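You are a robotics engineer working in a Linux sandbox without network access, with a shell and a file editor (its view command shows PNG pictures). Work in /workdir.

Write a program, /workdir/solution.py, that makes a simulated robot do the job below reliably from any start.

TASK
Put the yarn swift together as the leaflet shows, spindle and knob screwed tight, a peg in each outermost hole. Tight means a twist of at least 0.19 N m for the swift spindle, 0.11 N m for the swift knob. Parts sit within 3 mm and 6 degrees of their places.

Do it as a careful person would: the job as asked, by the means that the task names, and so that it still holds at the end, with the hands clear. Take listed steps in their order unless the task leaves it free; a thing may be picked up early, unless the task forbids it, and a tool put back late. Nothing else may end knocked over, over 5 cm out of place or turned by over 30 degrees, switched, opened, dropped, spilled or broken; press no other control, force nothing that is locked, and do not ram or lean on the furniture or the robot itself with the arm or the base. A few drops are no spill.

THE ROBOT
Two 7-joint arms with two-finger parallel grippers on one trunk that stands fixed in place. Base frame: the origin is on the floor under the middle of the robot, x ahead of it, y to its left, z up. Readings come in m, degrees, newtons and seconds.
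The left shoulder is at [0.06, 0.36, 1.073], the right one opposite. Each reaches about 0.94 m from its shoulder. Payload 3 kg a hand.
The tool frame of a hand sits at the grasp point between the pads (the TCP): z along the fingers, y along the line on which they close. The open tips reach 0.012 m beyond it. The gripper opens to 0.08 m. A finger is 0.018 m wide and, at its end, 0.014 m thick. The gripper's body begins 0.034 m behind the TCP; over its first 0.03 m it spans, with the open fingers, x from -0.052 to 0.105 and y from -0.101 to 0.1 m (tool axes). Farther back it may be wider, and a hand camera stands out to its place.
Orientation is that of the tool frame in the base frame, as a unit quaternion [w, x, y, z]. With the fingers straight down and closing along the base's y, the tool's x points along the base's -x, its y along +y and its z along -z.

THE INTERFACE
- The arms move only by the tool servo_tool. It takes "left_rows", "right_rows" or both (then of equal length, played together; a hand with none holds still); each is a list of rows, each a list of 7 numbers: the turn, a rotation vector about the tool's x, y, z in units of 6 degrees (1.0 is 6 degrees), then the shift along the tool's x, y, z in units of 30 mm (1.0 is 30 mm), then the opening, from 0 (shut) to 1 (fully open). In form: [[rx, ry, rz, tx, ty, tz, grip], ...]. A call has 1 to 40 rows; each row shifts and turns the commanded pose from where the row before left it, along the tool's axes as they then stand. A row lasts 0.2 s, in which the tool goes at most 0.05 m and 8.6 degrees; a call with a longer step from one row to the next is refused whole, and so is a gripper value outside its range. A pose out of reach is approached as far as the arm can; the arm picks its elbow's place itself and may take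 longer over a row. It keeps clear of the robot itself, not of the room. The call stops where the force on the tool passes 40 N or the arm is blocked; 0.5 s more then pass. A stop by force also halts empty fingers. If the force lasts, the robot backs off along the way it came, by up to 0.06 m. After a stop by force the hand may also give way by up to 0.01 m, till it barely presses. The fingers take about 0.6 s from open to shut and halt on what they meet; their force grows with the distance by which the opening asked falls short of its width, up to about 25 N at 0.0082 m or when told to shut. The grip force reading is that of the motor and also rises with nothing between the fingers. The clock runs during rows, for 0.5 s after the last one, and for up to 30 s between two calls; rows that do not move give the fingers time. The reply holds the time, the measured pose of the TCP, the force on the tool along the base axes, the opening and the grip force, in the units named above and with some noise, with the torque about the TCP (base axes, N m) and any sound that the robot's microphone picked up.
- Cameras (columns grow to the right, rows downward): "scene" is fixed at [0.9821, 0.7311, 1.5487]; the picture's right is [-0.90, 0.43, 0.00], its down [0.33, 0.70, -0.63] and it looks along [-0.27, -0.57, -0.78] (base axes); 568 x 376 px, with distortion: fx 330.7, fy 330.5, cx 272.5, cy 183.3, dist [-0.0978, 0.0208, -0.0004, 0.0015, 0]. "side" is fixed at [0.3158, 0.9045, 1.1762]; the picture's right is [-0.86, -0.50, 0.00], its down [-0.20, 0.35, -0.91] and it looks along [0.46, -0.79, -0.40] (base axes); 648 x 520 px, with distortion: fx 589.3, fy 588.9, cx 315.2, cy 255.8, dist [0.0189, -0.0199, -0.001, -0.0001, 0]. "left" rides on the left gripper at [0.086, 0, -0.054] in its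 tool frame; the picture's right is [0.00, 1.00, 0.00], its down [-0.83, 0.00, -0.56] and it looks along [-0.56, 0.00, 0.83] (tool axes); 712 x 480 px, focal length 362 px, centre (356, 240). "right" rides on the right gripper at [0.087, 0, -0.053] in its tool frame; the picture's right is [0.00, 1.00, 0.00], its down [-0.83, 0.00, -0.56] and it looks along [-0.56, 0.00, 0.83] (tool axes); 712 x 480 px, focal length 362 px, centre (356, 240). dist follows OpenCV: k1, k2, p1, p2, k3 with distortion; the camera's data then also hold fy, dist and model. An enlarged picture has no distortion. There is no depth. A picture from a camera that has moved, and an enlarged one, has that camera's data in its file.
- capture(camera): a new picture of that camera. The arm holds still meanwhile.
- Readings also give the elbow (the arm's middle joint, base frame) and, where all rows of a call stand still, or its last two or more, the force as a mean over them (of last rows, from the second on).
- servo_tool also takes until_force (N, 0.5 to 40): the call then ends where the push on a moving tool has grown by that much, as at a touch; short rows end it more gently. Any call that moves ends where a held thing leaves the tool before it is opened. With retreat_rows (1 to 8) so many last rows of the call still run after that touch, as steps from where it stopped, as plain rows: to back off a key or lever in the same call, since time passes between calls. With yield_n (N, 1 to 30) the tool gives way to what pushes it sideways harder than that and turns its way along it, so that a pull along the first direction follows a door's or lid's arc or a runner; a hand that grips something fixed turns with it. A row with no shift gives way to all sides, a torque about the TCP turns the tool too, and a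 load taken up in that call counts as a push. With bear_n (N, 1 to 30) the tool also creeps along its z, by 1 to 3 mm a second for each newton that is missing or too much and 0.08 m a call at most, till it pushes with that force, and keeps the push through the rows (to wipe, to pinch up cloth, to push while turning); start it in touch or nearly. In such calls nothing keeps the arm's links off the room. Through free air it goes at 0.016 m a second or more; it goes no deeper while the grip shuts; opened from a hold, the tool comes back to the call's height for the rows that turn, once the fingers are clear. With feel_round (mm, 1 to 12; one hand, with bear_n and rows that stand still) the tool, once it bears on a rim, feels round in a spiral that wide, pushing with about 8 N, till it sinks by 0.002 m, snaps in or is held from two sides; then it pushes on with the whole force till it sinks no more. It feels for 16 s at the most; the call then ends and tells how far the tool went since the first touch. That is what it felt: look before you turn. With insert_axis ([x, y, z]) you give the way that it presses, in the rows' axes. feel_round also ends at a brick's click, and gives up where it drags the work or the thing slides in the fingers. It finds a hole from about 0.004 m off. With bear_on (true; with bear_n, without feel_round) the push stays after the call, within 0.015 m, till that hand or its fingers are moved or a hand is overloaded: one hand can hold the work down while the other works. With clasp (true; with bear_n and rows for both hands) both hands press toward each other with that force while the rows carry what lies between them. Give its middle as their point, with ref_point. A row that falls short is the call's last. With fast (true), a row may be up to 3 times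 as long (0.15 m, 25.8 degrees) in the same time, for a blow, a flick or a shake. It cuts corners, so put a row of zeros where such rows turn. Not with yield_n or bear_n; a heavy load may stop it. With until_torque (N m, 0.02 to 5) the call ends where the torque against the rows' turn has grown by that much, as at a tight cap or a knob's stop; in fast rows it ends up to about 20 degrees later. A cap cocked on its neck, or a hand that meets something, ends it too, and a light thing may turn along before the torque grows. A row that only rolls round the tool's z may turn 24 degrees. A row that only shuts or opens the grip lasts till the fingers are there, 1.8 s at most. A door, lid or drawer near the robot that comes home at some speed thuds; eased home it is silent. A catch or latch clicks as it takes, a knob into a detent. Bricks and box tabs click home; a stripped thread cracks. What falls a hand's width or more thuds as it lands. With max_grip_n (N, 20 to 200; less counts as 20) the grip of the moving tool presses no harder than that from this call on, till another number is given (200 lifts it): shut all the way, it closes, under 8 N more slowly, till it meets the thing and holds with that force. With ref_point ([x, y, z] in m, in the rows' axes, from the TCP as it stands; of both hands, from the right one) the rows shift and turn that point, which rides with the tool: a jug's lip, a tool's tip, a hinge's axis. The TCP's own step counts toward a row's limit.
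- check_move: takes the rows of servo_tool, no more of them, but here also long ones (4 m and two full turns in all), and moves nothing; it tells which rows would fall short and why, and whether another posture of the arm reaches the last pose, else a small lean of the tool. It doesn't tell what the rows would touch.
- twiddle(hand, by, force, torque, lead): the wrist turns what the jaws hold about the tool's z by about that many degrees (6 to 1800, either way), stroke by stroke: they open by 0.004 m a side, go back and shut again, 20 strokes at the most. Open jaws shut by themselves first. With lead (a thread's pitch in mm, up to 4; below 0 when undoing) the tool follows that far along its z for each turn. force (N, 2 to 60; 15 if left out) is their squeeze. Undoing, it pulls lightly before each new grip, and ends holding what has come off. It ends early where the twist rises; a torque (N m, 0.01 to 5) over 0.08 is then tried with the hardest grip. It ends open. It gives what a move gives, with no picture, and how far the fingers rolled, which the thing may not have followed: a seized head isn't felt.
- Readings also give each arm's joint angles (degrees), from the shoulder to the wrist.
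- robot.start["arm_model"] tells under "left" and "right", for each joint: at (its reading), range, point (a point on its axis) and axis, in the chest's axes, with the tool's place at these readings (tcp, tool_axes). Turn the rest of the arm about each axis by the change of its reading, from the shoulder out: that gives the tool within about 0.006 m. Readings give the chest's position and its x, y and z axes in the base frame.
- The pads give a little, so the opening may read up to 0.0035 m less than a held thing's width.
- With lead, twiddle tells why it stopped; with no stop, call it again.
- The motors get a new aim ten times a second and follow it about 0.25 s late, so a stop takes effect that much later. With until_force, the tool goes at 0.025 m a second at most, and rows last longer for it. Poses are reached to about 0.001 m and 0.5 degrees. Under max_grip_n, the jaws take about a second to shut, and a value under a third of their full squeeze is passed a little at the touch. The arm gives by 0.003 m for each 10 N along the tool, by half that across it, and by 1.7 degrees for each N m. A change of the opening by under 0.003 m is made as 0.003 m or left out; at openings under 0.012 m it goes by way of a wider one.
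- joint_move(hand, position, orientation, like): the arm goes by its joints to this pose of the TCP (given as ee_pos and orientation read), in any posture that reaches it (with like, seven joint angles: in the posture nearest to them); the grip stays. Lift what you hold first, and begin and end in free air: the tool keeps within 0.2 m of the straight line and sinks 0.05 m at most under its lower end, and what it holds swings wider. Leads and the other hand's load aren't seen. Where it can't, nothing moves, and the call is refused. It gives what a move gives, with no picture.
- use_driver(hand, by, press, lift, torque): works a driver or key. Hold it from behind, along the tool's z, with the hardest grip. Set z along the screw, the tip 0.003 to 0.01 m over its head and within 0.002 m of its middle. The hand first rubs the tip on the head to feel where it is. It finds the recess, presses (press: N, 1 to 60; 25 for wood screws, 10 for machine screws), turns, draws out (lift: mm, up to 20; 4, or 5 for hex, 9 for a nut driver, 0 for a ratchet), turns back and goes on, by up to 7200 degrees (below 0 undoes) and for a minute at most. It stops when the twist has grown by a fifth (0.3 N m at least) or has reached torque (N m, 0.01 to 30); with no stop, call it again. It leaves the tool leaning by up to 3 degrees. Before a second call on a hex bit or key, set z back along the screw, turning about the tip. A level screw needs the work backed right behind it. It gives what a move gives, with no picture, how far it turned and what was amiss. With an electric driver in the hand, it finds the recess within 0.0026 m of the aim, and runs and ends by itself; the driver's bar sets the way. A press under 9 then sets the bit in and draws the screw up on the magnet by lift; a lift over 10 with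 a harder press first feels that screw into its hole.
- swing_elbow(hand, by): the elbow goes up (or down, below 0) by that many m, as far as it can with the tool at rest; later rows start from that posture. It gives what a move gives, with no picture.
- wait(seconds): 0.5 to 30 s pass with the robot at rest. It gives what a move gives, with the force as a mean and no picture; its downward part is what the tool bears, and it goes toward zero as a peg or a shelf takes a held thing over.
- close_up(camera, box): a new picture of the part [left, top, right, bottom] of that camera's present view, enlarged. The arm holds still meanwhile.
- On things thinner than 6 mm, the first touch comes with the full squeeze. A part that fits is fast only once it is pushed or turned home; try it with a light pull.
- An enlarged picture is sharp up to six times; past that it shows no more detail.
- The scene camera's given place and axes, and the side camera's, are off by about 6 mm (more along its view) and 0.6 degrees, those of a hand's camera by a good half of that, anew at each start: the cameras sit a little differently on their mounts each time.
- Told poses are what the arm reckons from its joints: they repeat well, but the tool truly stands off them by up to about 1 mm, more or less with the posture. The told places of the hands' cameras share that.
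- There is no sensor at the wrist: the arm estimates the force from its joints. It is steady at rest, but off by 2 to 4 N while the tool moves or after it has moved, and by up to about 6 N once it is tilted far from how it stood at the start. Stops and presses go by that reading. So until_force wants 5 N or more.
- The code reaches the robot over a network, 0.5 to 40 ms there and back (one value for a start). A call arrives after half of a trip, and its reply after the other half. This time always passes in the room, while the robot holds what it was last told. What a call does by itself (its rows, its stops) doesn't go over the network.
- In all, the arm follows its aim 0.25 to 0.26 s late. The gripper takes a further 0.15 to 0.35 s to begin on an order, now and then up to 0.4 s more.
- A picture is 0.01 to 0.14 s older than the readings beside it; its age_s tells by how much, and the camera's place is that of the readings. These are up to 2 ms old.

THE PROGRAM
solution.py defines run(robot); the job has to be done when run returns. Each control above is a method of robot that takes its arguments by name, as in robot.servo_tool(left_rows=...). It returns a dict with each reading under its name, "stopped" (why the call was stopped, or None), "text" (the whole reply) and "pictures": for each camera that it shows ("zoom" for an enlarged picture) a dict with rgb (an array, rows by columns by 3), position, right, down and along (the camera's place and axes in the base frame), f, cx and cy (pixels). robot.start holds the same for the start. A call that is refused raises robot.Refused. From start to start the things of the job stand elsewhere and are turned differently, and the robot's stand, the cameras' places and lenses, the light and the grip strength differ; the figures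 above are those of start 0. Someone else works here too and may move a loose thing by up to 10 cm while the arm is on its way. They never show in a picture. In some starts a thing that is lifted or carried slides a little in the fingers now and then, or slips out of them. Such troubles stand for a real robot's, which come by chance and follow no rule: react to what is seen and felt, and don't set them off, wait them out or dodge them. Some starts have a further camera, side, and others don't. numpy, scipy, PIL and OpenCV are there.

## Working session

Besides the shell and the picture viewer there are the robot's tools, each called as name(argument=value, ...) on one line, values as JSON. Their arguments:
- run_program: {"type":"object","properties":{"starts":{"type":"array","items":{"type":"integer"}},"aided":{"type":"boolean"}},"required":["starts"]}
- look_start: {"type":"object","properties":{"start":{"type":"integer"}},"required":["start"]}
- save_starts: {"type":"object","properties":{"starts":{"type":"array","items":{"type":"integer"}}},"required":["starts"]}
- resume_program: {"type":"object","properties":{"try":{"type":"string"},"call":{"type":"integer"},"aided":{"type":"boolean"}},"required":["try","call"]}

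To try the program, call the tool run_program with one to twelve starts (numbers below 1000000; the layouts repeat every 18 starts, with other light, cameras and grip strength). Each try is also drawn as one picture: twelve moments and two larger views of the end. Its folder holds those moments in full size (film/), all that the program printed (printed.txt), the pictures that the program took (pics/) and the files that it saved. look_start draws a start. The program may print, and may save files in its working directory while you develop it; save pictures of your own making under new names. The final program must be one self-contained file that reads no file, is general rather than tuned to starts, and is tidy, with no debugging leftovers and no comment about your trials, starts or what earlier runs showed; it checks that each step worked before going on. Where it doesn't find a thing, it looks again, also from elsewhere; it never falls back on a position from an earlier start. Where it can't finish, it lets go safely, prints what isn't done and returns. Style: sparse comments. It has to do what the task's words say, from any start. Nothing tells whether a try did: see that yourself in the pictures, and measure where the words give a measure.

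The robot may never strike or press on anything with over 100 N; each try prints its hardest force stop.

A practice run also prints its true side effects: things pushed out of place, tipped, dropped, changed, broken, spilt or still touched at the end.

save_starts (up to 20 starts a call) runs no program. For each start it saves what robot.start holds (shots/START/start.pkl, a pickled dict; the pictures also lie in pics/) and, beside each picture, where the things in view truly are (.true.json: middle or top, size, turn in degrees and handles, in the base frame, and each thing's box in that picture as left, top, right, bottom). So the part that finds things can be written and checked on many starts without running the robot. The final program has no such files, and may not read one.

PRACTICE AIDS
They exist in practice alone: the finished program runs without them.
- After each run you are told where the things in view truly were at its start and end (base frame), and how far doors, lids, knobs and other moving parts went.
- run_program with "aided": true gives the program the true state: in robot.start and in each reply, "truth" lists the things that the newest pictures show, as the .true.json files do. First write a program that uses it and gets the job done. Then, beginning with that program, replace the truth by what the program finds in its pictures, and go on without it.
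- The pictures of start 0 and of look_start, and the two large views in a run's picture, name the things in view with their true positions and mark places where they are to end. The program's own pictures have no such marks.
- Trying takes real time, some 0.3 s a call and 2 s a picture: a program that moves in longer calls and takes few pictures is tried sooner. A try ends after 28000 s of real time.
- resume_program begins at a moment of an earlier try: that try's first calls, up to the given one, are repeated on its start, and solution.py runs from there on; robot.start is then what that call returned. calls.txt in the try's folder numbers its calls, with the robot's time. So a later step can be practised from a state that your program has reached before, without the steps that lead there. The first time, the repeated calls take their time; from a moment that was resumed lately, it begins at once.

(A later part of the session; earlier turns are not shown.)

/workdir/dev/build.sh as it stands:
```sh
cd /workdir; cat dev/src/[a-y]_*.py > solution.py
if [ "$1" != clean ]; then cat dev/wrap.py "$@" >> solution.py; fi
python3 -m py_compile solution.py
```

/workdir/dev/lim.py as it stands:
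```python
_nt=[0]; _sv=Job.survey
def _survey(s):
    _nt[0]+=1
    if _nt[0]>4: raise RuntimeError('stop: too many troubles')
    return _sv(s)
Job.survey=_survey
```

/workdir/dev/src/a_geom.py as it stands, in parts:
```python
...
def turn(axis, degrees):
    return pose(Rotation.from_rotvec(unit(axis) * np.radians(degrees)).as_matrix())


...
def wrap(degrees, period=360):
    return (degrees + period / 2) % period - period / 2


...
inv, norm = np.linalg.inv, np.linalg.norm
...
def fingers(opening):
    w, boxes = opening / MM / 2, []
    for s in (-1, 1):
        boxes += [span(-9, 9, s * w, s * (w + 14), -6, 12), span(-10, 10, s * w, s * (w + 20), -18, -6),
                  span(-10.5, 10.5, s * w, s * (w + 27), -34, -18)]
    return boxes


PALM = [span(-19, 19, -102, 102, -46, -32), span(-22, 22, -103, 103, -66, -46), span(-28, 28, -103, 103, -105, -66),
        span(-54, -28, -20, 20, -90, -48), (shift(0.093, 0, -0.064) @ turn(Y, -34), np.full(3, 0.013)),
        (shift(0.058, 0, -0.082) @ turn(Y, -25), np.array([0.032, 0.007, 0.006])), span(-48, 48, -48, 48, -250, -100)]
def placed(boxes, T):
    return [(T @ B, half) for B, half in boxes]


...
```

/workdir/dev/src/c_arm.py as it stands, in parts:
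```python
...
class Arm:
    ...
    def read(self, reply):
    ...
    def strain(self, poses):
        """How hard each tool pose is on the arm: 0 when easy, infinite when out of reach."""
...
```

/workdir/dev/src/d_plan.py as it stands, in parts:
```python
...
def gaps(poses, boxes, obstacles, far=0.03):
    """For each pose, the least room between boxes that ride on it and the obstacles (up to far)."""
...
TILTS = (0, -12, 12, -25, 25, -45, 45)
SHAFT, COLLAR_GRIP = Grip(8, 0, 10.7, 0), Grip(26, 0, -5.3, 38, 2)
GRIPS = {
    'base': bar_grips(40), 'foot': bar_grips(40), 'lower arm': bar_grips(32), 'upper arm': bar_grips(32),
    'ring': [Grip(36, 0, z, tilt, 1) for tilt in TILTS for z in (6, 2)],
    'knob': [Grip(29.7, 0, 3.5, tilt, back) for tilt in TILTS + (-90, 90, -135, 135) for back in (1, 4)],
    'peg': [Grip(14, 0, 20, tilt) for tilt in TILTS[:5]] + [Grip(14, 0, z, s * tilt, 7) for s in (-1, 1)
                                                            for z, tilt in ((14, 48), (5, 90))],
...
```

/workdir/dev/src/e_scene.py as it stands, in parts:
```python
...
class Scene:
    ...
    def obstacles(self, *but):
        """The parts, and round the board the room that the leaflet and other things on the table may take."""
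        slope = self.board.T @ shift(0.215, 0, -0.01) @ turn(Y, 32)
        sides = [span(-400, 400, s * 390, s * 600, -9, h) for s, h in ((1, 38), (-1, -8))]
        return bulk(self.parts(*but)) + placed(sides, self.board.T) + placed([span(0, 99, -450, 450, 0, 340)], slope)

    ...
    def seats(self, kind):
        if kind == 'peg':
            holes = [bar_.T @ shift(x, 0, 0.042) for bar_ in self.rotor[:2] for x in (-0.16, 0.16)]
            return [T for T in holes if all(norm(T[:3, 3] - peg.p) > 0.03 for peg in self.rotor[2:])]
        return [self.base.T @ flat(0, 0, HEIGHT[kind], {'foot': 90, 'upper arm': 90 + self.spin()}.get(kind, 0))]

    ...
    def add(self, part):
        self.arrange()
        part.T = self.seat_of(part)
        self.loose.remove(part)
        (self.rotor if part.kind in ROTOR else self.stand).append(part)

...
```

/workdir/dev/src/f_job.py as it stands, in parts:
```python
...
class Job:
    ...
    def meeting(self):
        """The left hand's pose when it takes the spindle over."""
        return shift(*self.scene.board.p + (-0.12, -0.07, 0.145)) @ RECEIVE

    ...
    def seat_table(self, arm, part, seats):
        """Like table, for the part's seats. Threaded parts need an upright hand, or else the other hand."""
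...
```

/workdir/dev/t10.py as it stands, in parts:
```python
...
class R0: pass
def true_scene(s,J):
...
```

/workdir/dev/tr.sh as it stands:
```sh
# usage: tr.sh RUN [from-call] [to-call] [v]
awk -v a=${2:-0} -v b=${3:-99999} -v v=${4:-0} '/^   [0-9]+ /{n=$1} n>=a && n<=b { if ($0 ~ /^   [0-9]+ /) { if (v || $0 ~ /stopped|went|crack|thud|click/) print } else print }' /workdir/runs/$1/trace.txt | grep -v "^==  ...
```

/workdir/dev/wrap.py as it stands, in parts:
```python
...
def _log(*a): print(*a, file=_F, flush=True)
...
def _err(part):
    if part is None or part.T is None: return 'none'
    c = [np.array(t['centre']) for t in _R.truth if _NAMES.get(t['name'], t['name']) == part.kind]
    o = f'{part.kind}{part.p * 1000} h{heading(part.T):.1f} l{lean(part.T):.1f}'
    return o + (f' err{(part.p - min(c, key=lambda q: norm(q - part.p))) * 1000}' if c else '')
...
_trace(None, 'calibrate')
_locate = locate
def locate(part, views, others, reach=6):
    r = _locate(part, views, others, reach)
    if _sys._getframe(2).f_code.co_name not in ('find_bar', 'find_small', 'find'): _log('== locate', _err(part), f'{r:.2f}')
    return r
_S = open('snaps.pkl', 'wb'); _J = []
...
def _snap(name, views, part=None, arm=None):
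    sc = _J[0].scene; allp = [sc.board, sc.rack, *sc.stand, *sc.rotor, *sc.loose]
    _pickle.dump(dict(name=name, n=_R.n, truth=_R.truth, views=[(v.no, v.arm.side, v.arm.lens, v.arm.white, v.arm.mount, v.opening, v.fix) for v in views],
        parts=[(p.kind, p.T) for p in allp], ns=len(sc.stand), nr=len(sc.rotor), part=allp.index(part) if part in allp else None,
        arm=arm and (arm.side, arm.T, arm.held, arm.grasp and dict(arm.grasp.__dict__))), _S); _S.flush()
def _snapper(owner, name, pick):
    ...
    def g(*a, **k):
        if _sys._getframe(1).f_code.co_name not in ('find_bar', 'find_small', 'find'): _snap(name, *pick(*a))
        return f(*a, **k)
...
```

```bash
cd /workdir; cat > dev/t24.py <<'E'
import sys; args=sys.argv[1:]; sys.argv=sys.argv[:1]
exec(open('/workdir/dev/t10.py').read())
s=int(args[0]); kind='spindle'
r=R0(); r.start=pickle.load(open(f'shots/{s}/start.pkl','rb')); J=Job(r); sc=true_scene(s,J)
while sc.loose[0].kind!=kind:
    p=sc.loose[0]; p.T=sc.seats(p.kind)[0]; sc.add(p)
part=sc.loose[0]
print(J.seat_table(J.right,part,sc.seats(kind))[0])
print(J.seat_table(J.left,part,sc.seats(kind))[0])
for grip in GRIPS[kind][1:17]:
    spindle = J.meeting() @ inv(SHAFT.T)
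    T = min((spindle @ turn(Z, a) @ grip.T for a in (0, 180)), key=lambda T: T[2, 2])
    taker = placed(fingers(SHAFT.open) + PALM, J.meeting())
    print(grip.tilt, grip.open, gaps(T[None], fingers(grip.open) + PALM, taker)[0], gaps(T[None], fingers(grip.open) + PALM, sc.obstacles(part))[0], J.right.strain(T), T[:3,2])
E
python3 dev/t24.py 0
```

```text
[[inf inf inf inf inf inf inf inf inf inf inf inf inf inf inf inf inf inf inf inf inf inf inf inf inf]]
[[ 0. inf inf inf inf inf inf inf inf inf inf inf inf inf inf inf inf inf inf inf inf inf inf inf inf]]
-80 0.038 0.0018305518419914069 0.03 [0.] [ 0.     0.342 -0.94 ]
-80 0.033 0.001830551841991445 0.03 [0.] [ 0.     0.342 -0.94 ]
-102 0.038 0.0027175546851825726 0.03 [0.] [ 0.     0.669 -0.743]
-102 0.033 0.002717554685182517 0.03 [0.] [ 0.     0.669 -0.743]
-112 0.038 0.0015092793747142567 0.03 [0.] [ 0.     0.788 -0.616]
-112 0.033 0.0015092793747142567 0.03 [0.] [ 0.     0.788 -0.616]
-125 0.038 0.0004918672378761233 0.03 [0.] [ 0.     0.906 -0.423]
-125 0.033 0.0004918672378761788 0.03 [0.] [ 0.     0.906 -0.423]
80 0.038 -1.0134035346664782e-17 0.03 [1.537] [-0.     0.342 -0.94 ]
80 0.033 -1.0134035346664782e-17 0.03 [1.537] [-0.     0.342 -0.94 ]
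102 0.038 0.002717554685232243 0.03 [0.] [-0.     0.669 -0.743]
102 0.033 0.002717554685232243 0.03 [0.] [-0.     0.669 -0.743]
112 0.038 0.0015092793747513936 0.03 [0.] [-0.     0.788 -0.616]
112 0.033 0.0015092793747513381 0.03 [0.] [-0.     0.788 -0.616]
125 0.038 0.000491867237895233 0.03 [0.] [-0.     0.906 -0.423]
125 0.033 0.000491867237895233 0.03 [0.] [-0.     0.906 -0.423]
```

```bash
cd /workdir; sed -i 's/Grip(8, 0, 10.7, 0)/Grip(8, 0, 13, 0)/' dev/src/d_plan.py; nproc; free -g | head -2; (for g in "0 1 2 3 4" "5 6 7 8 9" "10 11 12 13" "14 15 16 17"; do OMP_NUM_THREADS=1 python3 dev/t10.py $g > /tmp/p_${g%% *}.txt 2>&1 & done; wait); cat /tmp/p_0.txt /tmp/p_5.txt /tmp/p_10.txt /tmp/p_14.txt | sed 's/| peg.*| peg/| ..peg/' | cut -c1-420
```

```text
2
               total        used        free      shared  buff/cache   available
Mem:               3           0           3           0           0           3
0:  | foo R c5.9 x-90 t-25 r0>0 | spi R c4.3 x2 t102 r48>-90 | rin L c4.3 x-0 t0 r-0>0 | low L c2.6 x-36 t0 r-0>-90 | upp L c3.6 x50 t0 r-0>0 | kno L c15.4 x-1 t-12 r-0 ASIDE[0.6  0.32] | kno L c1.3 x-0 t0 r-0>60 | ..peg R c3.2 x0 t-25 r0>0 8s
1:  | rin L c10.5 x-0 t0 r-0 ASIDE[0.65 0.07] | foo R c6.3 x-90 t-25 r0>0 | spi R c4.1 x2 t102 r-39>-90 | rin L c4.3 x-0 t0 r0>0 | kno L c10.0 x-0 t-12 r-60 ASIDE[0.65 0.02] | low L c3.2 x36 t0 r-0>-90 | upp L c3.6 x-36 t0 r0>0 | kno L c1.4 x-0 t0 r0>60 | ..peg R c3.2 x0 t-25 r0>0 12s
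2:  | rin L c10.0 x-0 t0 r-0 ASIDE[0.6  0.27] | foo R c6.1 x-90 t-25 r0>0 | spi R c4.1 x2 t102 r-34>-90 | rin L c4.0 x-0 t0 r-0>0 | low L c2.6 x-36 t0 r0>-90 | upp L c3.6 x50 t0 r-0>0 | kno L c1.4 x-0 t0 r0>60 | ..peg R c3.2 x0 t-25 r0>0 7s
3:  | rin L c10.5 x-0 t0 r0 ASIDE[0.65 0.07] | foo R c5.9 x-90 t-25 r0>0 | spi R c4.8 x2 t102 r-2>-90 | rin L c4.3 x-0 t0 r0>0 | low L c2.6 x-36 t0 r0>-90 | upp L c3.6 x50 t0 r-0>0 | kno L c1.4 x-0 t0 r0>60 | ..peg R c3.2 x0 t-25 r0>0 3s
4:  | foo R c6.1 x-90 t-25 r0>0 | spi R c4.1 x2 t102 r65>-90 | rin L c4.3 x-0 t0 r30>-0 | low L c2.6 x-36 t0 r0>-90 | upp L c3.9 x50 t0 r-173>0 | kno L c2.7 x-0 t0 r45>60 | ..peg R c3.2 x0 t-25 r0>0 2s
5:  | rin L c10.5 x-0 t0 r0 ASIDE[0.65 0.07] | foo R c8.0 x-110 t-25 r0>0 | spi R c4.0 x-2 t-102 r14>90 | rin L c4.3 x-0 t0 r-0>-0 | low L c2.6 x-36 t0 r0>-90 | upp L c3.6 x50 t0 r0>0 | kno L c1.6 x-0 t0 r0>60 | ..peg R c3.2 x0 t-25 r-0>0 7s
6:  | foo R c7.2 x-110 t-25 r0>0 | spi R c5.0 x-2 t-80 r-82>90 | rin L c4.4 x0 t25 r0>-90 | low L c2.6 x-36 t0 r0>-90 | upp L c3.6 x50 t0 r-0>0 | kno L c1.4 x-0 t0 r-0>60 | ..peg R c3.2 x0 t-25 r0>0 5s
7:  | foo L c3.1 x-50 t-12 r-8>0 | spi R c4.8 x2 t112 r96>-90 | rin L c4.6 x0 t12 r2>-0 | low L c2.6 x-36 t0 r0>-90 | upp L c3.6 x50 t0 r0>0 | kno R c10.9 x0 t12 r180 ASIDE[0.66 0.02] | kno L c1.4 x-0 t0 r-0>60 | ..peg R c3.2 x0 t-25 r0>0 8s
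8:  | rin L c10.5 x-0 t0 r0 ASIDE[0.6  0.07] | foo L c4.7 x-70 t-12 r-5>0 | spi R c5.2 x2 t102 r-14>-90 | rin L c4.3 x-0 t0 r0>0 | low L c2.6 x-36 t0 r0>-90 | upp L c5.2 x50 t-12 r-5>0 | kno L c1.4 x-0 t0 r-0>60 | ..peg R c3.2 x0 t-25 r0>0 8s
9:  | foo R c5.9 x-90 t-25 r0>0 | spi R c18.9 x8 t102 r71 ASIDE[0.59 0.07] | spi R c4.0 x2 t102 r-0>-90 | rin L c4.3 x-0 t0 r0>0 | low L c3.9 x-36 t0 r3>-90 | upp L c3.6 x50 t0 r0>0 | kno L c1.4 x-0 t0 r0>60 | ..peg R c3.2 x0 t-25 r-0>0 4s
10:  | rin L c10.5 x-0 t0 r0 ASIDE[0.65 0.07] | foo L c3.1 x-50 t-12 r-3>0 | spi R c5.1 x2 t112 r27>-90 | rin L c4.3 x-0 t0 r0>-0 | low L c2.6 x-36 t0 r-2>-90 | upp L c3.6 x50 t0 r0>0 | kno L c1.4 x-0 t0 r-0>60 | ..peg R c3.2 x0 t-25 r0>0 7s
11:  | foo R c7.7 x-91 t-25 r0>0 | spi R c24.0 x17 t90 r-46 ASIDE[0.59 0.07] | spi R c4.0 x-2 t-102 r0>90 | rin L c4.3 x-0 t0 r0>0 | low L c2.6 x-36 t0 r0>-90 | upp L c3.6 x50 t0 r0>0 | kno L c1.4 x-0 t0 r0>60 | ..peg R c3.2 x0 t-25 r0>0 8s
12:  | foo L c21.2 x-111 t-25 r-92 ASIDE[ 0.64 -0.03] | foo L c3.0 x50 t0 r-180>0 | spi R c8.0 x-2 t-102 r32>90 | rin L c4.4 x-0 t0 r-60>0 | low L c2.6 x-36 t0 r0>-90 | upp L c3.6 x50 t0 r-0>0 | kno L c1.4 x-0 t0 r0>60 | ..peg R c3.2 x0 t-25 r-0>0 7s
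13:  | foo R c7.0 x-90 t-25 r0>0 | spi R c4.1 x2 t102 r-44>-90 | rin L c4.4 x-0 t0 r-60>0 | low L c2.6 x-36 t0 r1>-90 | upp L c3.6 x50 t0 r0>0 | kno L c3.7 x-0 t0 r45>60 | ..peg R c3.2 x0 t-25 r0>0 5s
14:  | foo R c8.0 x-90 t-25 r0>0 | spi R c4.0 x2 t102 r13>-90 | rin L c4.1 x-0 t0 r0>0 | low L c2.6 x-36 t0 r9>-90 | upp L c3.6 x50 t0 r-0>0 | kno L c1.4 x-0 t0 r0>60 | ..peg R c3.2 x0 t-25 r0>0 5s
15:  | foo L c10.1 x-71 t-34 r0>0 | spi L c17.3 x8 t102 r-32 ASIDE[0.69 0.02] | spi R c4.0 x2 t102 r-0>-90 | rin L c4.3 x-0 t0 r0>0 | low L c3.2 x-36 t0 r-0>-90 | upp L c3.6 x50 t0 r0>0 | kno L c1.4 x-0 t0 r0>60 | ..peg R c3.3 x0 t-25 r15>0 8s
16:  | rin L c9.4 x-0 t0 r0 ASIDE[0.6  0.32] | foo R c6.1 x-90 t-25 r-8>0 | spi L c1.2 x0 t0 r-210>60 | rin L c3.7 x-0 t0 r0>0 | low L c5.0 x36 t0 r0>-90 | upp L c3.6 x-36 t0 r5>0 | kno L c1.4 x-0 t0 r0>60 | ..peg R c3.2 x0 t-25 r-0>0 7s
17:  | foo L c4.2 x-70 t-12 r-10>0 | spi R c4.1 x-2 t-102 r-71>90 | rin L c4.4 x-0 t0 r-75>0 | low L c2.6 x-36 t0 r0>-90 | upp L c3.6 x50 t0 r-0>0 | kno L c1.4 x-0 t0 r0>60 | ..peg R c3.2 x0 t-25 r0>0 5s
```

```bash
cd /workdir; sh dev/build.sh dev/lim.py
```

```text
(no output)
```

run_program(starts=[0,7,16,11], aided=true)

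```text
start 0: the program ran to its end; ended at 154 s after 91 calls; force stops 0; side effects: none; picture: runs/025_start0/film.png
truly, at the start (base frame, m): cross foot middle [0.755, -0.077, 0.74], turned 0.0 degrees; spacer ring middle [0.578, 0.221, 0.739], turned 174.0 degrees; lower arm middle [0.755, 0.418, 0.738], turned 0.0 degrees; upper arm middle [0.755, 0.493, 0.738], turned 0.0 degrees; yarn peg middle [0.695, -0.162, 0.774], turned -90.0 degrees; yarn peg middle [0.755, -0.162, 0.774], turned -90.0 degrees; yarn peg middle [0.815, -0.162, 0.774], turned -90.0 degrees; yarn peg middle [0.875, -0.162, 0.774], turned -90.0 degrees; swift spindle middle [0.591, -0.085, 0.74], turned -132.0 degrees; swift knob middle [0.813, 0.012, 0.74], turned -22.0 degrees; swift base middle [0.755, 0.168, 0.74], turned -90.0 degrees; swift board middle [0.755, 0.168, 0.73], turned -90.0 degrees
truly, at the end (base frame, m): cross foot middle [0.655, 0.117, 0.752], turned 0.0 degrees; spacer ring middle [0.578, 0.221, 0.739], turned 174.0 degrees; lower arm middle [0.755, 0.418, 0.738], turned 0.0 degrees; upper arm middle [0.755, 0.493, 0.738], turned 0.0 degrees; yarn peg middle [0.695, -0.162, 0.774], turned -90.0 degrees; yarn peg middle [0.755, -0.162, 0.774], turned -90.0 degrees; yarn peg middle [0.815, -0.162, 0.774], turned -90.0 degrees; yarn peg middle [0.875, -0.162, 0.774], turned -90.0 degrees; swift spindle middle [0.592, -0.086, 0.74], turned -98.0 degrees; swift knob middle [0.813, 0.012, 0.74], turned -22.0 degrees
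Trying again: the foot has turned between the fingers.
Trying again: the foot was not found.
Trying again: the foot was not found.
Trying again: the foot was not found.
Traceback (most recent call last):
  File "solution.py", line 1660, in run
    try: _run(_R)
         ~~~~^^^^
  File "solution.py", line 1547, in run
    job.survey()
    ~~~~~~~~~~^^
  File "solution.py", line 1667, in _survey
    if _nt[0]>4: raise RuntimeError('stop: too many troubles')
                 ^^^^^^^^^^^^^^^^^^^^^^^^^^^^^^^^^^^^^^^^^^^^^
RuntimeError: stop: too many troubles

calls 91 pics 19 sim 154.4 real 286 cpu 31

start 7: the program ran to its end; ended at 839 s after 563 calls; force stops 0; side effects: swift peg0 on the floor; picture: runs/025_start7/film.png
truly, at the start (base frame, m): cross foot middle [0.713, -0.068, 0.74], turned 172.0 degrees; spacer ring middle [0.555, 0.253, 0.738], turned -99.0 degrees; lower arm middle [0.755, 0.418, 0.738], turned 0.0 degrees; upper arm middle [0.755, 0.493, 0.738], turned 0.0 degrees; yarn peg middle [0.695, -0.162, 0.774], turned -90.0 degrees; yarn peg middle [0.755, -0.162, 0.774], turned -90.0 degrees; yarn peg middle [0.815, -0.162, 0.774], turned -90.0 degrees; yarn peg middle [0.875, -0.162, 0.774], turned -90.0 degrees; swift spindle middle [0.595, -0.137, 0.74], turned -121.0 degrees; swift knob middle [0.692, 0.016, 0.74], turned 59.0 degrees; swift base middle [0.755, 0.168, 0.74], turned -90.0 degrees
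truly, at the end (base frame, m): cross foot middle [0.756, 0.179, 0.74], turned -86.0 degrees; spacer ring middle [0.757, 0.179, 0.775], turned 71.0 degrees; lower arm middle [0.757, 0.179, 0.794], turned 176.0 degrees; upper arm middle [0.757, 0.179, 0.794], turned 86.0 degrees; yarn peg middle [0.43, 0.267, 0.008], turned -39.0 degrees; yarn peg middle [0.755, -0.162, 0.774], turned -90.0 degrees; yarn peg middle [0.815, -0.162, 0.774], turned -90.0 degrees; yarn peg middle [0.875, -0.162, 0.774], turned -90.0 degrees; swift spindle middle [0.757, 0.179, 0.773], turned 137.0 degrees; swift knob middle [0.757, 0.179, 0.815], turned 74.0 degrees; swift base middle [0.756, 0.179, 0.74], turned 3.0 degrees; swift board middle [0.755, 0.168, 0.73], turned -90.0 degrees
Trying again: the knob has not stayed on the swift.
Trying again: the swift is not where it was.
Trying again: the swift is not where it was.
Trying again: the peg has not stayed on the swift.
Traceback (most recent call last):
  File "solution.py", line 1660, in run
    try: _run(_R)
         ~~~~^^^^
  File "solution.py", line 1547, in run
    job.survey()
    ~~~~~~~~~~^^
  File "solution.py", line 1667, in _survey
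    if _nt[0]>4: raise RuntimeError('stop: too many troubles')
                 ^^^^^^^^^^^^^^^^^^^^^^^^^^^^^^^^^^^^^^^^^^^^^
RuntimeError: stop: too many troubles

calls 563 pics 132 sim 838.8 real 1875 cpu 84

start 16: the program ran to its end; ended at 689 s after 441 calls; force stops 0; side effects: none; picture: runs/025_start16/film.png
truly, at the start (base frame, m): cross foot middle [0.704, -0.086, 0.74], turned -8.0 degrees; spacer ring middle [0.685, 0.124, 0.739], turned 82.0 degrees; lower arm middle [0.755, 0.418, 0.738], turned 0.0 degrees; upper arm middle [0.855, 0.481, 0.738], turned 5.0 degrees; yarn peg middle [0.695, -0.162, 0.774], turned -90.0 degrees; yarn peg middle [0.755, -0.162, 0.774], turned -90.0 degrees; yarn peg middle [0.815, -0.162, 0.774], turned -90.0 degrees; yarn peg middle [0.875, -0.162, 0.774], turned -90.0 degrees; swift spindle middle [0.635, -0.162, 0.767], turned -90.0 degrees; swift knob middle [0.635, -0.002, 0.74], turned -90.0 degrees; swift base middle [0.755, 0.168, 0.74], turned -90.0 degrees; swift board middle [0.755, 0.168, 0.73], turned -90.0 degrees
truly, at the end (base frame, m): cross foot middle [0.764, 0.162, 0.74], turned -10.0 degrees; spacer ring middle [0.765, 0.162, 0.775], turned 73.0 degrees; lower arm middle [0.765, 0.162, 0.794], turned 78.0 degrees; upper arm middle [0.753, -0.084, 0.738], turned -10.0 degrees; yarn peg middle [0.695, -0.162, 0.774], turned -90.0 degrees; yarn peg middle [0.755, -0.162, 0.774], turned -90.0 degrees; yarn peg middle [0.815, -0.162, 0.774], turned -90.0 degrees; yarn peg middle [0.875, -0.162, 0.774], turned -90.0 degrees; swift spindle middle [0.765, 0.162, 0.773], turned 150.0 degrees; swift knob middle [0.635, -0.002, 0.74], turned -90.0 degrees; swift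 board middle [0.755, 0.168, 0.73], turned -90.0 degrees; swift base middle [0.765, 0.162, 0.74], turned -100.0 degrees; kit tray middle [1.0, -0.157, 0.493], turned -90.0 degrees
Trying again: the upper arm is not to be seen between the fingers.
Trying again: the upper arm is not to be seen between the fingers.
Trying again: the swift is not where it was.
Trying again: the swift is not where it was.
Traceback (most recent call last):
  File "solution.py", line 1660, in run
    try: _run(_R)
         ~~~~^^^^
  File "solution.py", line 1547, in run
    job.survey()
    ~~~~~~~~~~^^
  File "solution.py", line 1667, in _survey
    if _nt[0]>4: raise RuntimeError('stop: too many troubles')
                 ^^^^^^^^^^^^^^^^^^^^^^^^^^^^^^^^^^^^^^^^^^^^^
RuntimeError: stop: too many troubles

calls 441 pics 106 sim 688.5 real 1603 cpu 70

start 11: the program ran to its end; ended at 788 s after 515 calls; force stops 0; side effects: none; picture: runs/025_start11/film.png
truly, at the start (base frame, m): cross foot middle [0.755, -0.077, 0.74], turned 0.0 degrees; spacer ring middle [0.585, 0.162, 0.739], turned 104.0 degrees; lower arm middle [0.755, 0.418, 0.738], turned 0.0 degrees; upper arm middle [0.755, 0.493, 0.738], turned 0.0 degrees; yarn peg middle [0.695, -0.162, 0.774], turned -90.0 degrees; yarn peg middle [0.755, -0.162, 0.774], turned -90.0 degrees; yarn peg middle [0.815, -0.162, 0.774], turned -90.0 degrees; yarn peg middle [0.875, -0.162, 0.774], turned -90.0 degrees; swift spindle middle [0.602, -0.139, 0.74], turned -134.0 degrees; swift knob middle [0.667, 0.002, 0.74], turned 136.0 degrees; swift base middle [0.755, 0.168, 0.74], turned -90.0 degrees; swift board middle [0.755, 0.168, 0.73], turned -90.0 degrees
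truly, at the end (base frame, m): cross foot middle [0.785, 0.205, 0.74], turned -54.0 degrees; spacer ring middle [0.785, 0.205, 0.775], turned 87.0 degrees; lower arm middle [0.785, 0.204, 0.794], turned 36.0 degrees; upper arm middle [0.785, 0.204, 0.794], turned -54.0 degrees; yarn peg middle [0.695, -0.162, 0.774], turned -90.0 degrees; yarn peg middle [0.755, -0.162, 0.774], turned -90.0 degrees; yarn peg middle [0.815, -0.162, 0.774], turned -90.0 degrees; yarn peg middle [0.875, -0.162, 0.774], turned -90.0 degrees; swift spindle middle [0.785, 0.205, 0.773], turned -22.0 degrees; swift knob middle [0.785, 0.205, 0.815], turned -114.0 degrees; swift base middle [0.785, 0.205, 0.74], turned -144.0 degrees; swift board middle [0.755, 0.168, 0.73], turned -90.0 degrees; swift leaflet middle [1.087, 0.18, 0.853], turned -86.0 degrees
Trying again: the swift is not where it was.
Trying again: the swift is not where it was.
Trying again: the knob has not stayed on the swift.
Trying again: the swift is not where it was.
Traceback (most recent call last):
  File "solution.py", line 1660, in run
    try: _run(_R)
         ~~~~^^^^
  File "solution.py", line 1547, in run
    job.survey()
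    ~~~~~~~~~~^^
  File "solution.py", line 1667, in _survey
    if _nt[0]>4: raise RuntimeError('stop: too many troubles')
                 ^^^^^^^^^^^^^^^^^^^^^^^^^^^^^^^^^^^^^^^^^^^^^
RuntimeError: stop: too many troubles

calls 515 pics 119 sim 788.3 real 1842 cpu 69
```

```bash
cd /workdir; W=220 sh dev/tr.sh 025_start0 0 9999 v | tail -n +14 | head -90
```

```text
 12 R2 p[588.5,-30.0,1060.3] F[-0.6,-0.7,0.6] M[-0.05,-0.14,0.12] w80.1/0.0 q[16,14,18,103,-4,64,35] t18.9 | 
 13 R1 p[588.5,-30.0,1060.2] F[-0.6,-0.7,0.5] M[-0.07,-0.14,0.13] w80.1/0.0 q[16,14,18,103,-4,64,35] t19.7 | 
 14 capture camera=right pic#3
 15 R14 p[730.4,-190.6,1019.8] F[1.0,1.4,0.3] M[-0.2,0.07,0.06] w80.1/0.2 q[-3,30,21,86,-11,66,-70] t23.4 | 
 16 R2 p[730.3,-190.4,1019.8] F[1.0,1.6,0.4] M[-0.22,0.07,0.06] w80.1/0.1 q[-3,30,21,86,-11,66,-69] t24.3 | 
 17 R1 p[730.3,-190.4,1019.7] F[1.0,1.6,0.4] M[-0.22,0.07,0.06] w80.1/0.0 q[-3,30,21,86,-11,66,-69] t25.1 | 
 18 capture camera=right pic#4
== locate base[755.4 167. 740.4] h89.9 l0.0 0.90
== locate base[755.5 -78.2 740.1] h-0.1 l0.0 0.71
== locate base[799.1 17.8 740.2] h117.2 l0.0 0.32
== locate base[728.7 20. 740. ] h66.7 l0.0 0.31
== locate foot[750. 166.6 739.9] h179.6 l0.0 err[-5. 243.6 -0.1] 0.17
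== locate foot[755.6 -78.2 740. ] h-0.1 l0.0 err[0.6 -1.2 -0. ] 0.92
== locate foot[597.9 -69.3 740.1] h164.0 l0.0 err[-157.1 7.7 0.1] 0.40
== locate foot[711.1 -52.4 739.8] h26.8 l0.0 err[-43.9 24.6 -0.2] 0.36
== locate foot[874.7 -127.2 740.1] h147.8 l0.0 err[119.7 -50.2 0.1] 0.31
== locate lower arm[755.6 492. 738.8] h-0.0 l0.0 err[0.6 74. 0.8] 0.76
== locate lower arm[755.6 416.9 738.7] h-0.1 l0.0 err[0.6 -1.1 0.7] 0.82
== locate lower arm[747.9 459.9 738.2] h19.9 l0.0 err[-7.1 41.9 0.2] 0.37
== locate lower arm[762.4 463.6 738.2] h163.3 l0.0 err[7.4 45.6 0.2] 0.38
== locate upper arm[755.6 492. 738.8] h-0.0 l0.0 err[0.6 -1. 0.8] 0.81
== locate upper arm[542.4 470.9 737.9] h10.2 l0.0 err[-212.6 -22.1 -0.1] 0.36
== locate upper arm[812.1 472.5 738.5] h164.7 l0.0 err[57.1 -20.5 0.5] 0.29
== locate upper arm[714.5 455.4 738. ] h17.8 l0.0 err[-40.5 -37.6 0. ] 0.31
== locate peg[638.8 -160.6 774.2] h-0.1 l0.6 err[-56.2 1.4 0.2] 0.28
== locate peg[695.3 -162.6 774.6] h-0.0 l0.4 err[0.3 -0.6 0.6] 0.89
== locate peg[755.3 -162.5 774.5] h-0.0 l0.4 err[0.3 -0.5 0.5] 0.88
== locate peg[815.7 -162.7 774.7] h-0.0 l0.3 err[0.7 -0.7 0.7] 0.96
== locate peg[875.5 -163.2 774.9] h-0.0 l0.7 err[0.5 -1.2 0.9] 0.97
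== locate peg[729.3 -134.8 737.5] h-174.8 l90.1 err[-25.7 27.2 -36.5] 0.49
== locate peg[757.3 -161.7 737.6] h-105.7 l88.6 err[2.3 0.3 -36.4] 0.43
== locate peg[738.8 -155.5 737.5] h46.1 l87.9 err[-16.2 6.5 -36.5] 0.40
== locate peg[757. -164.1 738.2] h-106.3 l91.7 err[2. -2.1 -35.8] 0.43
== locate peg[826. -136.4 737.5] h-85.3 l90.0 err[11. 25.6 -36.5] 0.45
== locate peg[816.4 -154. 737.4] h-132.2 l91.5 err[1.4 8. -36.6] 0.47
== locate peg[871.8 -139.1 737.3] h165.1 l87.2 err[-3.2 22.9 -36.7] 0.50
== locate peg[819.4 -158.8 738. ] h-134.8 l90.5 err[4.4 3.2 -36. ] 0.42
== locate peg[856. -198.4 737.9] h1.6 l87.2 err[-19. -36.4 -36.1] 0.42
== locate peg[881.3 -162.1 737.8] h-75.4 l86.5 err[6.3 -0.1 -36.2] 0.37
== locate peg[864.4 -169.9 738. ] h-45.9 l83.2 err[-10.6 -7.9 -36. ] 0.38
== locate peg[856.2 -180.2 738. ] h-26.3 l84.1 err[-18.8 -18.2 -36. ] 0.50
== locate peg[638.8 -160.6 774.2] h-0.1 l0.6 err[-56.2 1.4 0.2] 0.28
== locate peg[695.3 -162.6 774.6] h-0.0 l0.4 err[0.3 -0.6 0.6] 0.89
== locate peg[755.3 -162.5 774.5] h-0.0 l0.4 err[0.3 -0.5 0.5] 0.88
== locate peg[815.7 -162.7 774.7] h-0.0 l0.3 err[0.7 -0.7 0.7] 0.96
== locate peg[729.3 -134.8 737.5] h-174.8 l90.1 err[-25.7 27.2 -36.5] 0.49
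== locate peg[757.3 -161.7 737.6] h-105.7 l88.6 err[2.3 0.3 -36.4] 0.43
== locate peg[738.8 -155.5 737.5] h46.1 l87.9 err[-16.2 6.5 -36.5] 0.40
== locate peg[757. -164.1 738.2] h-106.3 l91.7 err[2. -2.1 -35.8] 0.43
== locate peg[826. -136.4 737.5] h-85.3 l90.0 err[11. 25.6 -36.5] 0.45
== locate peg[816.4 -154. 737.4] h-132.2 l91.5 err[1.4 8. -36.6] 0.47
== locate peg[871.9 -139.9 736.9] h162.5 l87.5 err[-3.1 22.1 -37.1] 0.49
== locate peg[819.4 -158.8 738. ] h-134.8 l90.5 err[4.4 3.2 -36. ] 0.42
== locate peg[781.7 -198.4 738. ] h1.7 l88.2 err[26.7 -36.4 -36. ] 0.47
== locate peg[819.8 -159.6 738.3] h91.5 l91.9 err[4.8 2.4 -35.7] 0.38
== locate peg[851.5 -177.3 737.4] h31.9 l90.7 err[-23.5 -15.3 -36.6] 0.58
== locate peg[785.1 -178.5 738. ] h-29.7 l85.8 err[-29.9 -16.5 -36. ] 0.47
== locate peg[638.8 -160.6 774.2] h-0.1 l0.6 err[-56.2 1.4 0.2] 0.28
== locate peg[695.3 -162.6 774.6] h-0.0 l0.4 err[0.3 -0.6 0.6] 0.89
== locate peg[755.3 -162.5 774.5] h-0.0 l0.4 err[0.3 -0.5 0.5] 0.88
== locate peg[729.3 -134.8 737.5] h-174.8 l90.1 err[-25.7 27.2 -36.5] 0.49
== locate peg[757.3 -161.7 737.6] h-105.7 l88.6 err[2.3 0.3 -36.4] 0.43
== locate peg[738.8 -155.5 737.5] h46.1 l87.9 err[-16.2 6.5 -36.5] 0.40
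== locate peg[757. -164.1 738.2] h-106.3 l91.7 err[2. -2.1 -35.8] 0.43
== locate peg[652.9 -135.8 737.3] h5.7 l87.2 err[-42.1 26.2 -36.7] 0.50
== locate peg[654. -141.2 738. ] h-162.1 l90.7 err[-41. 20.8 -36. ] 0.50
== locate peg[692.5 -153.2 737.6] h-83.0 l86.2 err[-2.5 8.8 -36.4] 0.36
== locate peg[698.8 -163. 737.7] h129.9 l89.8 err[3.8 -1. -36.3] 0.40
== locate peg[781.2 -198.5 738. ] h3.9 l87.4 err[26.2 -36.5 -36. ] 0.45
== locate peg[790.2 -172.3 737.7] h-39.9 l87.1 err[-24.8 -10.3 -36.3] 0.44
== locate peg[785. -179.1 738. ] h-28.3 l86.5 err[30. -17.1 -36. ] 0.45
== locate peg[638.8 -160.6 774.2] h-0.1 l0.6 err[-56.2 1.4 0.2] 0.28
== locate peg[755.3 -162.5 774.5] h-0.0 l0.4 err[0.3 -0.5 0.5] 0.88
== locate peg[727.7 -135. 737.3] h6.1 l86.7 err[-27.3 27. -36.7] 0.45
== locate peg[757.5 -161.5 737.6] h-109.0 l88.9 err[2.5 0.5 -36.4] 0.39
== locate peg[738.8 -154.6 737.4] h-134.8 l90.9 err[-16.2 7.4 -36.6] 0.41
== locate peg[753.1 -163.7 738.2] h-104.1 l92.4 err[-1.9 -1.7 -35.8] 0.39
== locate peg[781.8 -198.4 737.7] h0.2 l87.5 err[26.8 -36.4 -36.3] 0.49
== locate peg[790.2 -172.3 737.7] h-39.9 l87.1 err[-24.8 -10.3 -36.3] 0.44
== locate peg[785. -179.1 738. ] h-28.3 l86.5 err[30. -17.1 -36. ] 0.45
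== locate spindle[631.7 -163.7 767.6] h1.4 l1.3 err[40.7 -78.7 27.6] 0.28
== locate spindle[619.4 -70.7 740.3] h178.7 l103.0 err[28.4 14.3 0.3] 0.48
== locate spindle[592.7 -86.6 739. ] h56.3 l103.9 err[1.7 -1.6 -1. ] 0.72
== locate spindle[589.4 -84.2 740.3] h36.9 l101.8 err[-1.6 0.8 0.3] 0.65
== locate spindle[591.8 -86.1 739.3] h48.4 l102.8 err[0.8 -1.1 -0.7] 0.75
== locate spindle[1018.6 558.2 739.9] h131.2 l101.5 err[427.6 643.2 -0.1] 0.48
== locate spindle[1000. 556.3 740.1] h-30.4 l101.7 err[409. 641.3 0.1] 0.54
== locate spindle[987.1 559.8 739.8] h-14.6 l103.3 err[396.1 644.8 -0.2] 0.47
== locate spindle[1009. 576.1 739.8] h-90.4 l101.5 err[418. 661.1 -0.2] 0.47
== locate ring[578.4 220.4 739.9] h0.0 l0.0 err[0.4 -0.6 0.9] 0.86
```

View /workdir/runs/025_start0/film.png

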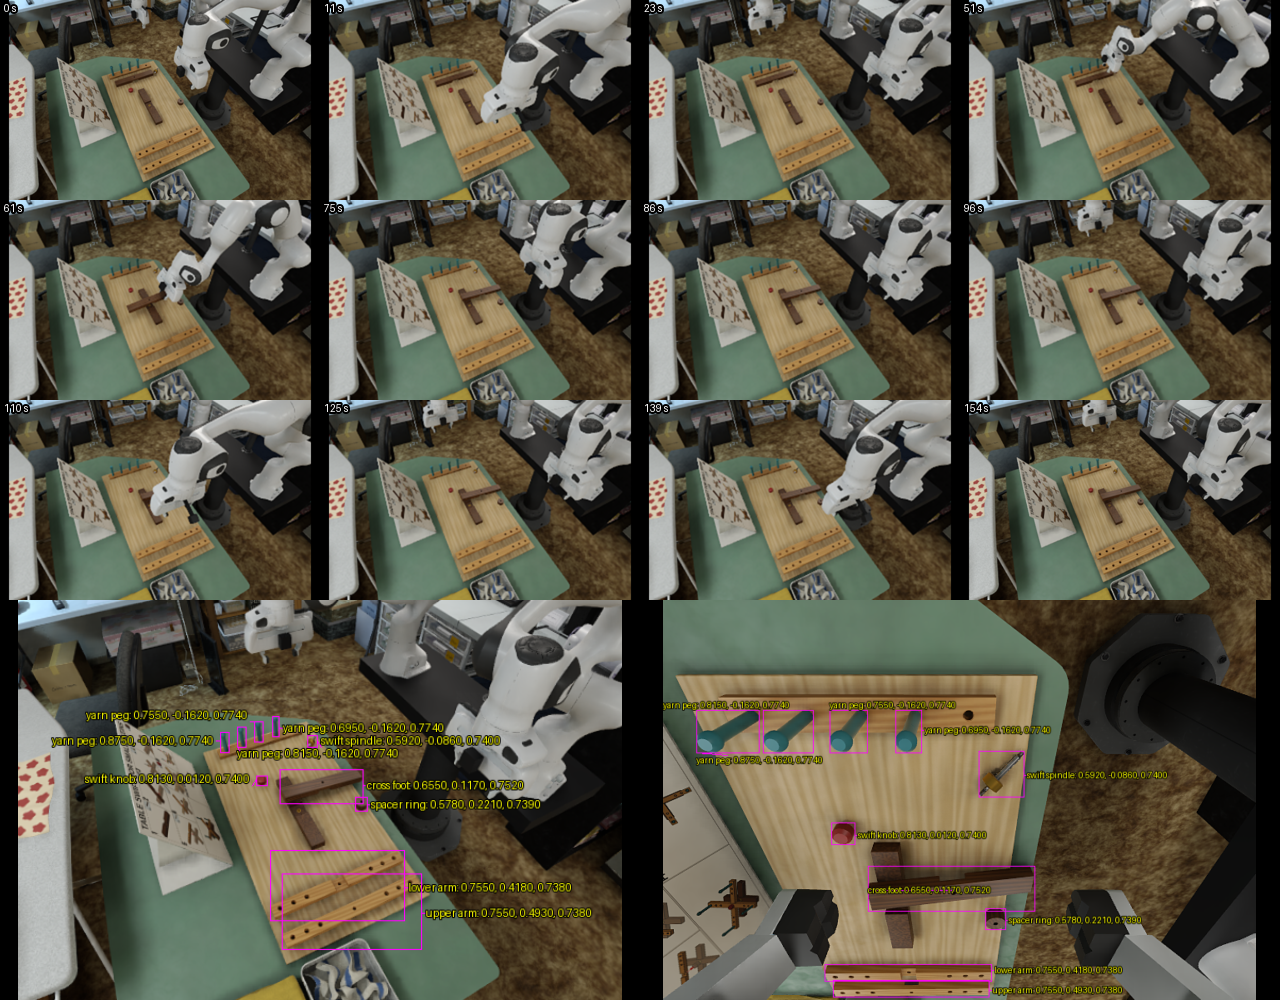

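```bash
cd /workdir; python3 - <<'E'
s=open('dev/wrap.py').read()
s=s.replace("""    if _sys._getframe(2).f_code.co_name not in ('find_bar', 'find_small', 'find'): _log('== locate', _err(part), f'{r:.2f}')
    return r""","""    if not _in_survey(): _log('== locate', _err(part), f'{r:.2f}')
    return r""")
s=s.replace("_locate = locate\n","""def _in_survey():
    f = _sys._getframe(1)
    while f:
        if f.f_code.co_name in ('find_bar', 'find_small', 'find'): return True
        f = f.f_back
    return False
_locate = locate
""")
s=s.replace("if _sys._getframe(1).f_code.co_name not in ('find_bar', 'find_small', 'find'): _snap(name, *pick(*a))","if not _in_survey(): _snap(name, *pick(*a))")
open('dev/wrap.py','w').write(s)
E
cat > dev/tr2.sh <<'E'
# like tr.sh but drops locate lines inside surveys
sh /workdir/dev/tr.sh "$@" | awk '/^>> survey/{s=1} /^>> (step|finish|let_go)/{s=0} !(s && /^== locate/)'
E
W=200 sh dev/tr2.sh 025_start0 19 55 v | grep -v "^== locate"
```

```text
 19 R14 p[470.1,-439.7,1029.5] F[2.2,1.6,-0.7] M[-0.11,0.24,0.13] w80.1/0.0 q[-19,-20,8,146,3,54,-13] t45.2 | 
 20 L17 p[664.8,-77.7,797.5] F[-1.5,-1.0,-0.3] M[0.01,-0.07,-0.12] w52.0/0.1 q[34,50,2,90,-39,25,69] t49.9 | 
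 21 L1 p[665.8,-77.7,800.7] F[0.0,-0.9,0.1] M[-0.01,0.01,-0.17] w52.0/0.1 q[35,50,1,90,-40,25,70] t50.6 | 
 22 L1 p[665.6,-77.9,800.6] F[0.0,-1.0,0.2] M[-0.01,0.02,-0.18] w52.0/0.0 q[35,50,1,90,-40,25,70] t51.4 | 
 23 capture camera=left pic#5
== route foot[755.2 -77. 739.9] h0.0 l0.0 err[0.2 0. -0.1] False -> left c4.9 grip[-90. 0. 5.5] t-25 roll0 seat=True
 24 L2 p[665.0,-76.8,775.2] F[0.4,-1.1,-1.4] M[-0.06,-0.08,0.0] w52.0/0.1 q[35,53,0,89,-40,23,71] t52.9 | 
 25 L6 p[664.8,-77.1,753.6] F[0.0,0.7,-0.2] M[-0.14,0.04,0.05] w52.0/0.0 q[36,56,-1,87,-40,22,72] t54.7 until_force=8 | 
 26 L3 p[665.5,-76.7,744.8] F[-0.6,-1.7,1.2] M[0.11,0.02,0.08] w52.0/0.1 q[36,57,-1,86,-41,21,72] t55.8 until_force=8 | 
 27 L2 p[665.2,-77.1,745.1] F[0.8,-2.0,0.6] M[0.18,-0.17,0.07] w39.8/25.5 q[37,57,-1,86,-41,21,72] t57.2 | 
 28 L4 p[665.5,-76.5,799.6] F[-0.2,-1.4,-2.6] M[0.11,-0.06,-0.13] w39.8/24.8 q[35,50,1,90,-39,24,69] t58.5 | 
>> mate [28 t58.5] left<foot[755.5 -76.7 794.3] h-0.1 l0.4 err[0.5 0.3 0.3]> 
 29 L12 p[665.1,167.0,792.0] F[0.4,-1.2,-3.0] M[0.02,0.03,-0.12] w39.8/24.8 q[20,38,-8,117,-50,2,64] t61.5 | 
 30 L1 p[665.0,166.8,791.9] F[0.3,-1.5,-2.9] M[0.04,0.03,-0.11] w39.8/25.0 q[20,38,-8,117,-50,2,65] t62.2 | 
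 31 capture camera=left pic#6
== refit_load left<foot[754.4 167. 788. ] h0.2 l0.7 err[0.4 0. 7. ]> -> 0.8406 held[-0.5 0. -2.4][0.3 0.4 -0.2]
== refit base[755.2 168.1 739.7] h90.0 l0.1 err[0.2 0.1 -0.3] spin0.0 5 -> 0.9798
!! mate: the foot has turned between the fingers
!! step: the foot has turned between the fingers
>> let_go [31 t62.2] 
>> put_back [31 t62.2] left<foot[754.4 167. 788. ] h0.2 l0.7 err[0.4 0. 7. ]>
>> lay_down [31 t62.2] left<foot[754.4 167. 788. ] h0.2 l0.7 err[0.4 0. 7. ]> 
 32 L7 p[566.9,116.5,776.2] F[0.1,-2.5,-0.9] M[0.22,-0.14,-0.03] w39.8/25.5 q[53,38,-32,129,-54,-9,85] t64.9 | 
 33 L1 p[567.1,117.0,776.1] F[0.1,-1.9,-3.4] M[0.19,0.01,0.06] w39.8/25.3 q[52,37,-32,129,-54,-8,85] t65.8 | 
 34 capture camera=left pic#7
== refit_load left<foot[656.4 117.1 770. ] h0.1 l1.0 err[0.4 0.1 3. ]> -> 0.843 held[0.1 -0. -1.1][0.2 1.3 -0.1]
 35 L2 p[566.5,116.6,759.5] F[-0.5,-1.8,1.1] M[0.16,-0.3,0.13] w39.8/25.1 q[56,42,-36,128,-52,-12,86] t67.3 | 
 36 L7 p[565.8,117.0,746.8] F[-0.4,-0.8,1.0] M[-0.07,-0.3,0.02] w39.8/25.2 q[57,45,-36,128,-51,-14,86] t69.2 until_force=6 | 
 37 L2 p[566.1,116.8,745.1] F[-0.1,-0.8,0.1] M[0.0,-0.02,-0.05] w52.0/0.0 q[56,44,-36,127,-51,-14,86] t70.4 | 
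 38 L4 p[565.6,116.2,800.6] F[0.3,-0.8,0.5] M[0.04,0.07,-0.13] w52.0/0.0 q[48,32,-29,130,-59,-4,86] t71.8 | 
>> survey [38 t71.8] 
 39 L12 p[548.7,370.3,1059.9] F[-1.1,-0.9,-0.9] M[0.03,-0.24,-0.1] w79.8/0.2 q[-7,-9,6,131,1,58,-2] t75.1 | 
 40 L2 p[549.1,370.3,1059.8] F[-1.1,0.4,-0.4] M[-0.11,-0.21,-0.05] w79.8/0.0 q[-7,-9,6,131,1,58,-2] t76.1 | 
 41 L1 p[549.1,370.3,1059.8] F[-1.1,0.5,-0.1] M[-0.1,-0.21,-0.06] w79.8/0.0 q[-7,-9,6,131,1,58,-2] t76.8 | 
 42 capture camera=left pic#8
 43 L14 p[689.7,501.3,1019.5] F[-0.7,-1.1,-1.3] M[0.08,-0.11,0.02] w79.8/0.0 q[-15,19,3,100,-1,61,-102] t80.5 | 
 44 L2 p[689.7,501.1,1019.8] F[-0.3,-1.3,-1.5] M[0.11,-0.05,-0.04] w79.8/0.1 q[-15,19,3,100,-1,61,-102] t81.4 | 
 45 L1 p[689.7,501.1,1019.8] F[-0.3,-1.4,-1.6] M[0.12,-0.05,-0.03] w79.8/0.0 q[-15,19,3,100,-1,61,-102] t82.2 | 
 46 capture camera=left pic#9
 47 L14 p[469.8,440.3,1029.2] F[0.2,-1.7,1.5] M[0.11,-0.02,-0.02] w79.8/0.1 q[-14,-20,3,146,1,54,-12] t85.8 | 
 48 R14 p[550.0,10.6,1058.2] F[0.6,0.8,0.3] M[-0.04,-0.04,0.16] w80.1/0.1 q[3,15,38,104,-10,64,44] t89.2 | 
 49 R2 p[550.0,10.3,1058.2] F[0.4,1.2,0.4] M[-0.09,-0.02,0.18] w80.1/0.0 q[2,15,38,105,-10,64,44] t90.2 | 
 50 R1 p[550.0,10.3,1058.2] F[0.4,1.1,0.5] M[-0.07,-0.04,0.15] w80.1/0.0 q[2,15,38,105,-10,64,44] t90.9 | 
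 51 capture camera=right pic#10
 52 R14 p[690.4,-151.0,1020.7] F[-0.8,-0.2,-1.3] M[-0.03,0.03,-0.08] w80.1/0.1 q[-15,28,40,94,-20,65,-60] t94.5 | 
 53 R2 p[690.3,-150.7,1020.8] F[-0.8,-0.1,-1.3] M[-0.04,0.01,-0.1] w80.1/0.0 q[-15,28,40,94,-20,65,-60] t95.5 | 
 54 R1 p[690.3,-150.7,1020.8] F[-0.8,-0.1,-1.2] M[-0.07,0.03,-0.11] w80.1/0.1 q[-15,28,40,94,-20,65,-60] t96.2 | 
 55 capture camera=right pic#11
>> step [55 t96.2] 
!! step: the foot was not found
>> let_go [55 t96.2] 
>> survey [55 t96.2] 
```

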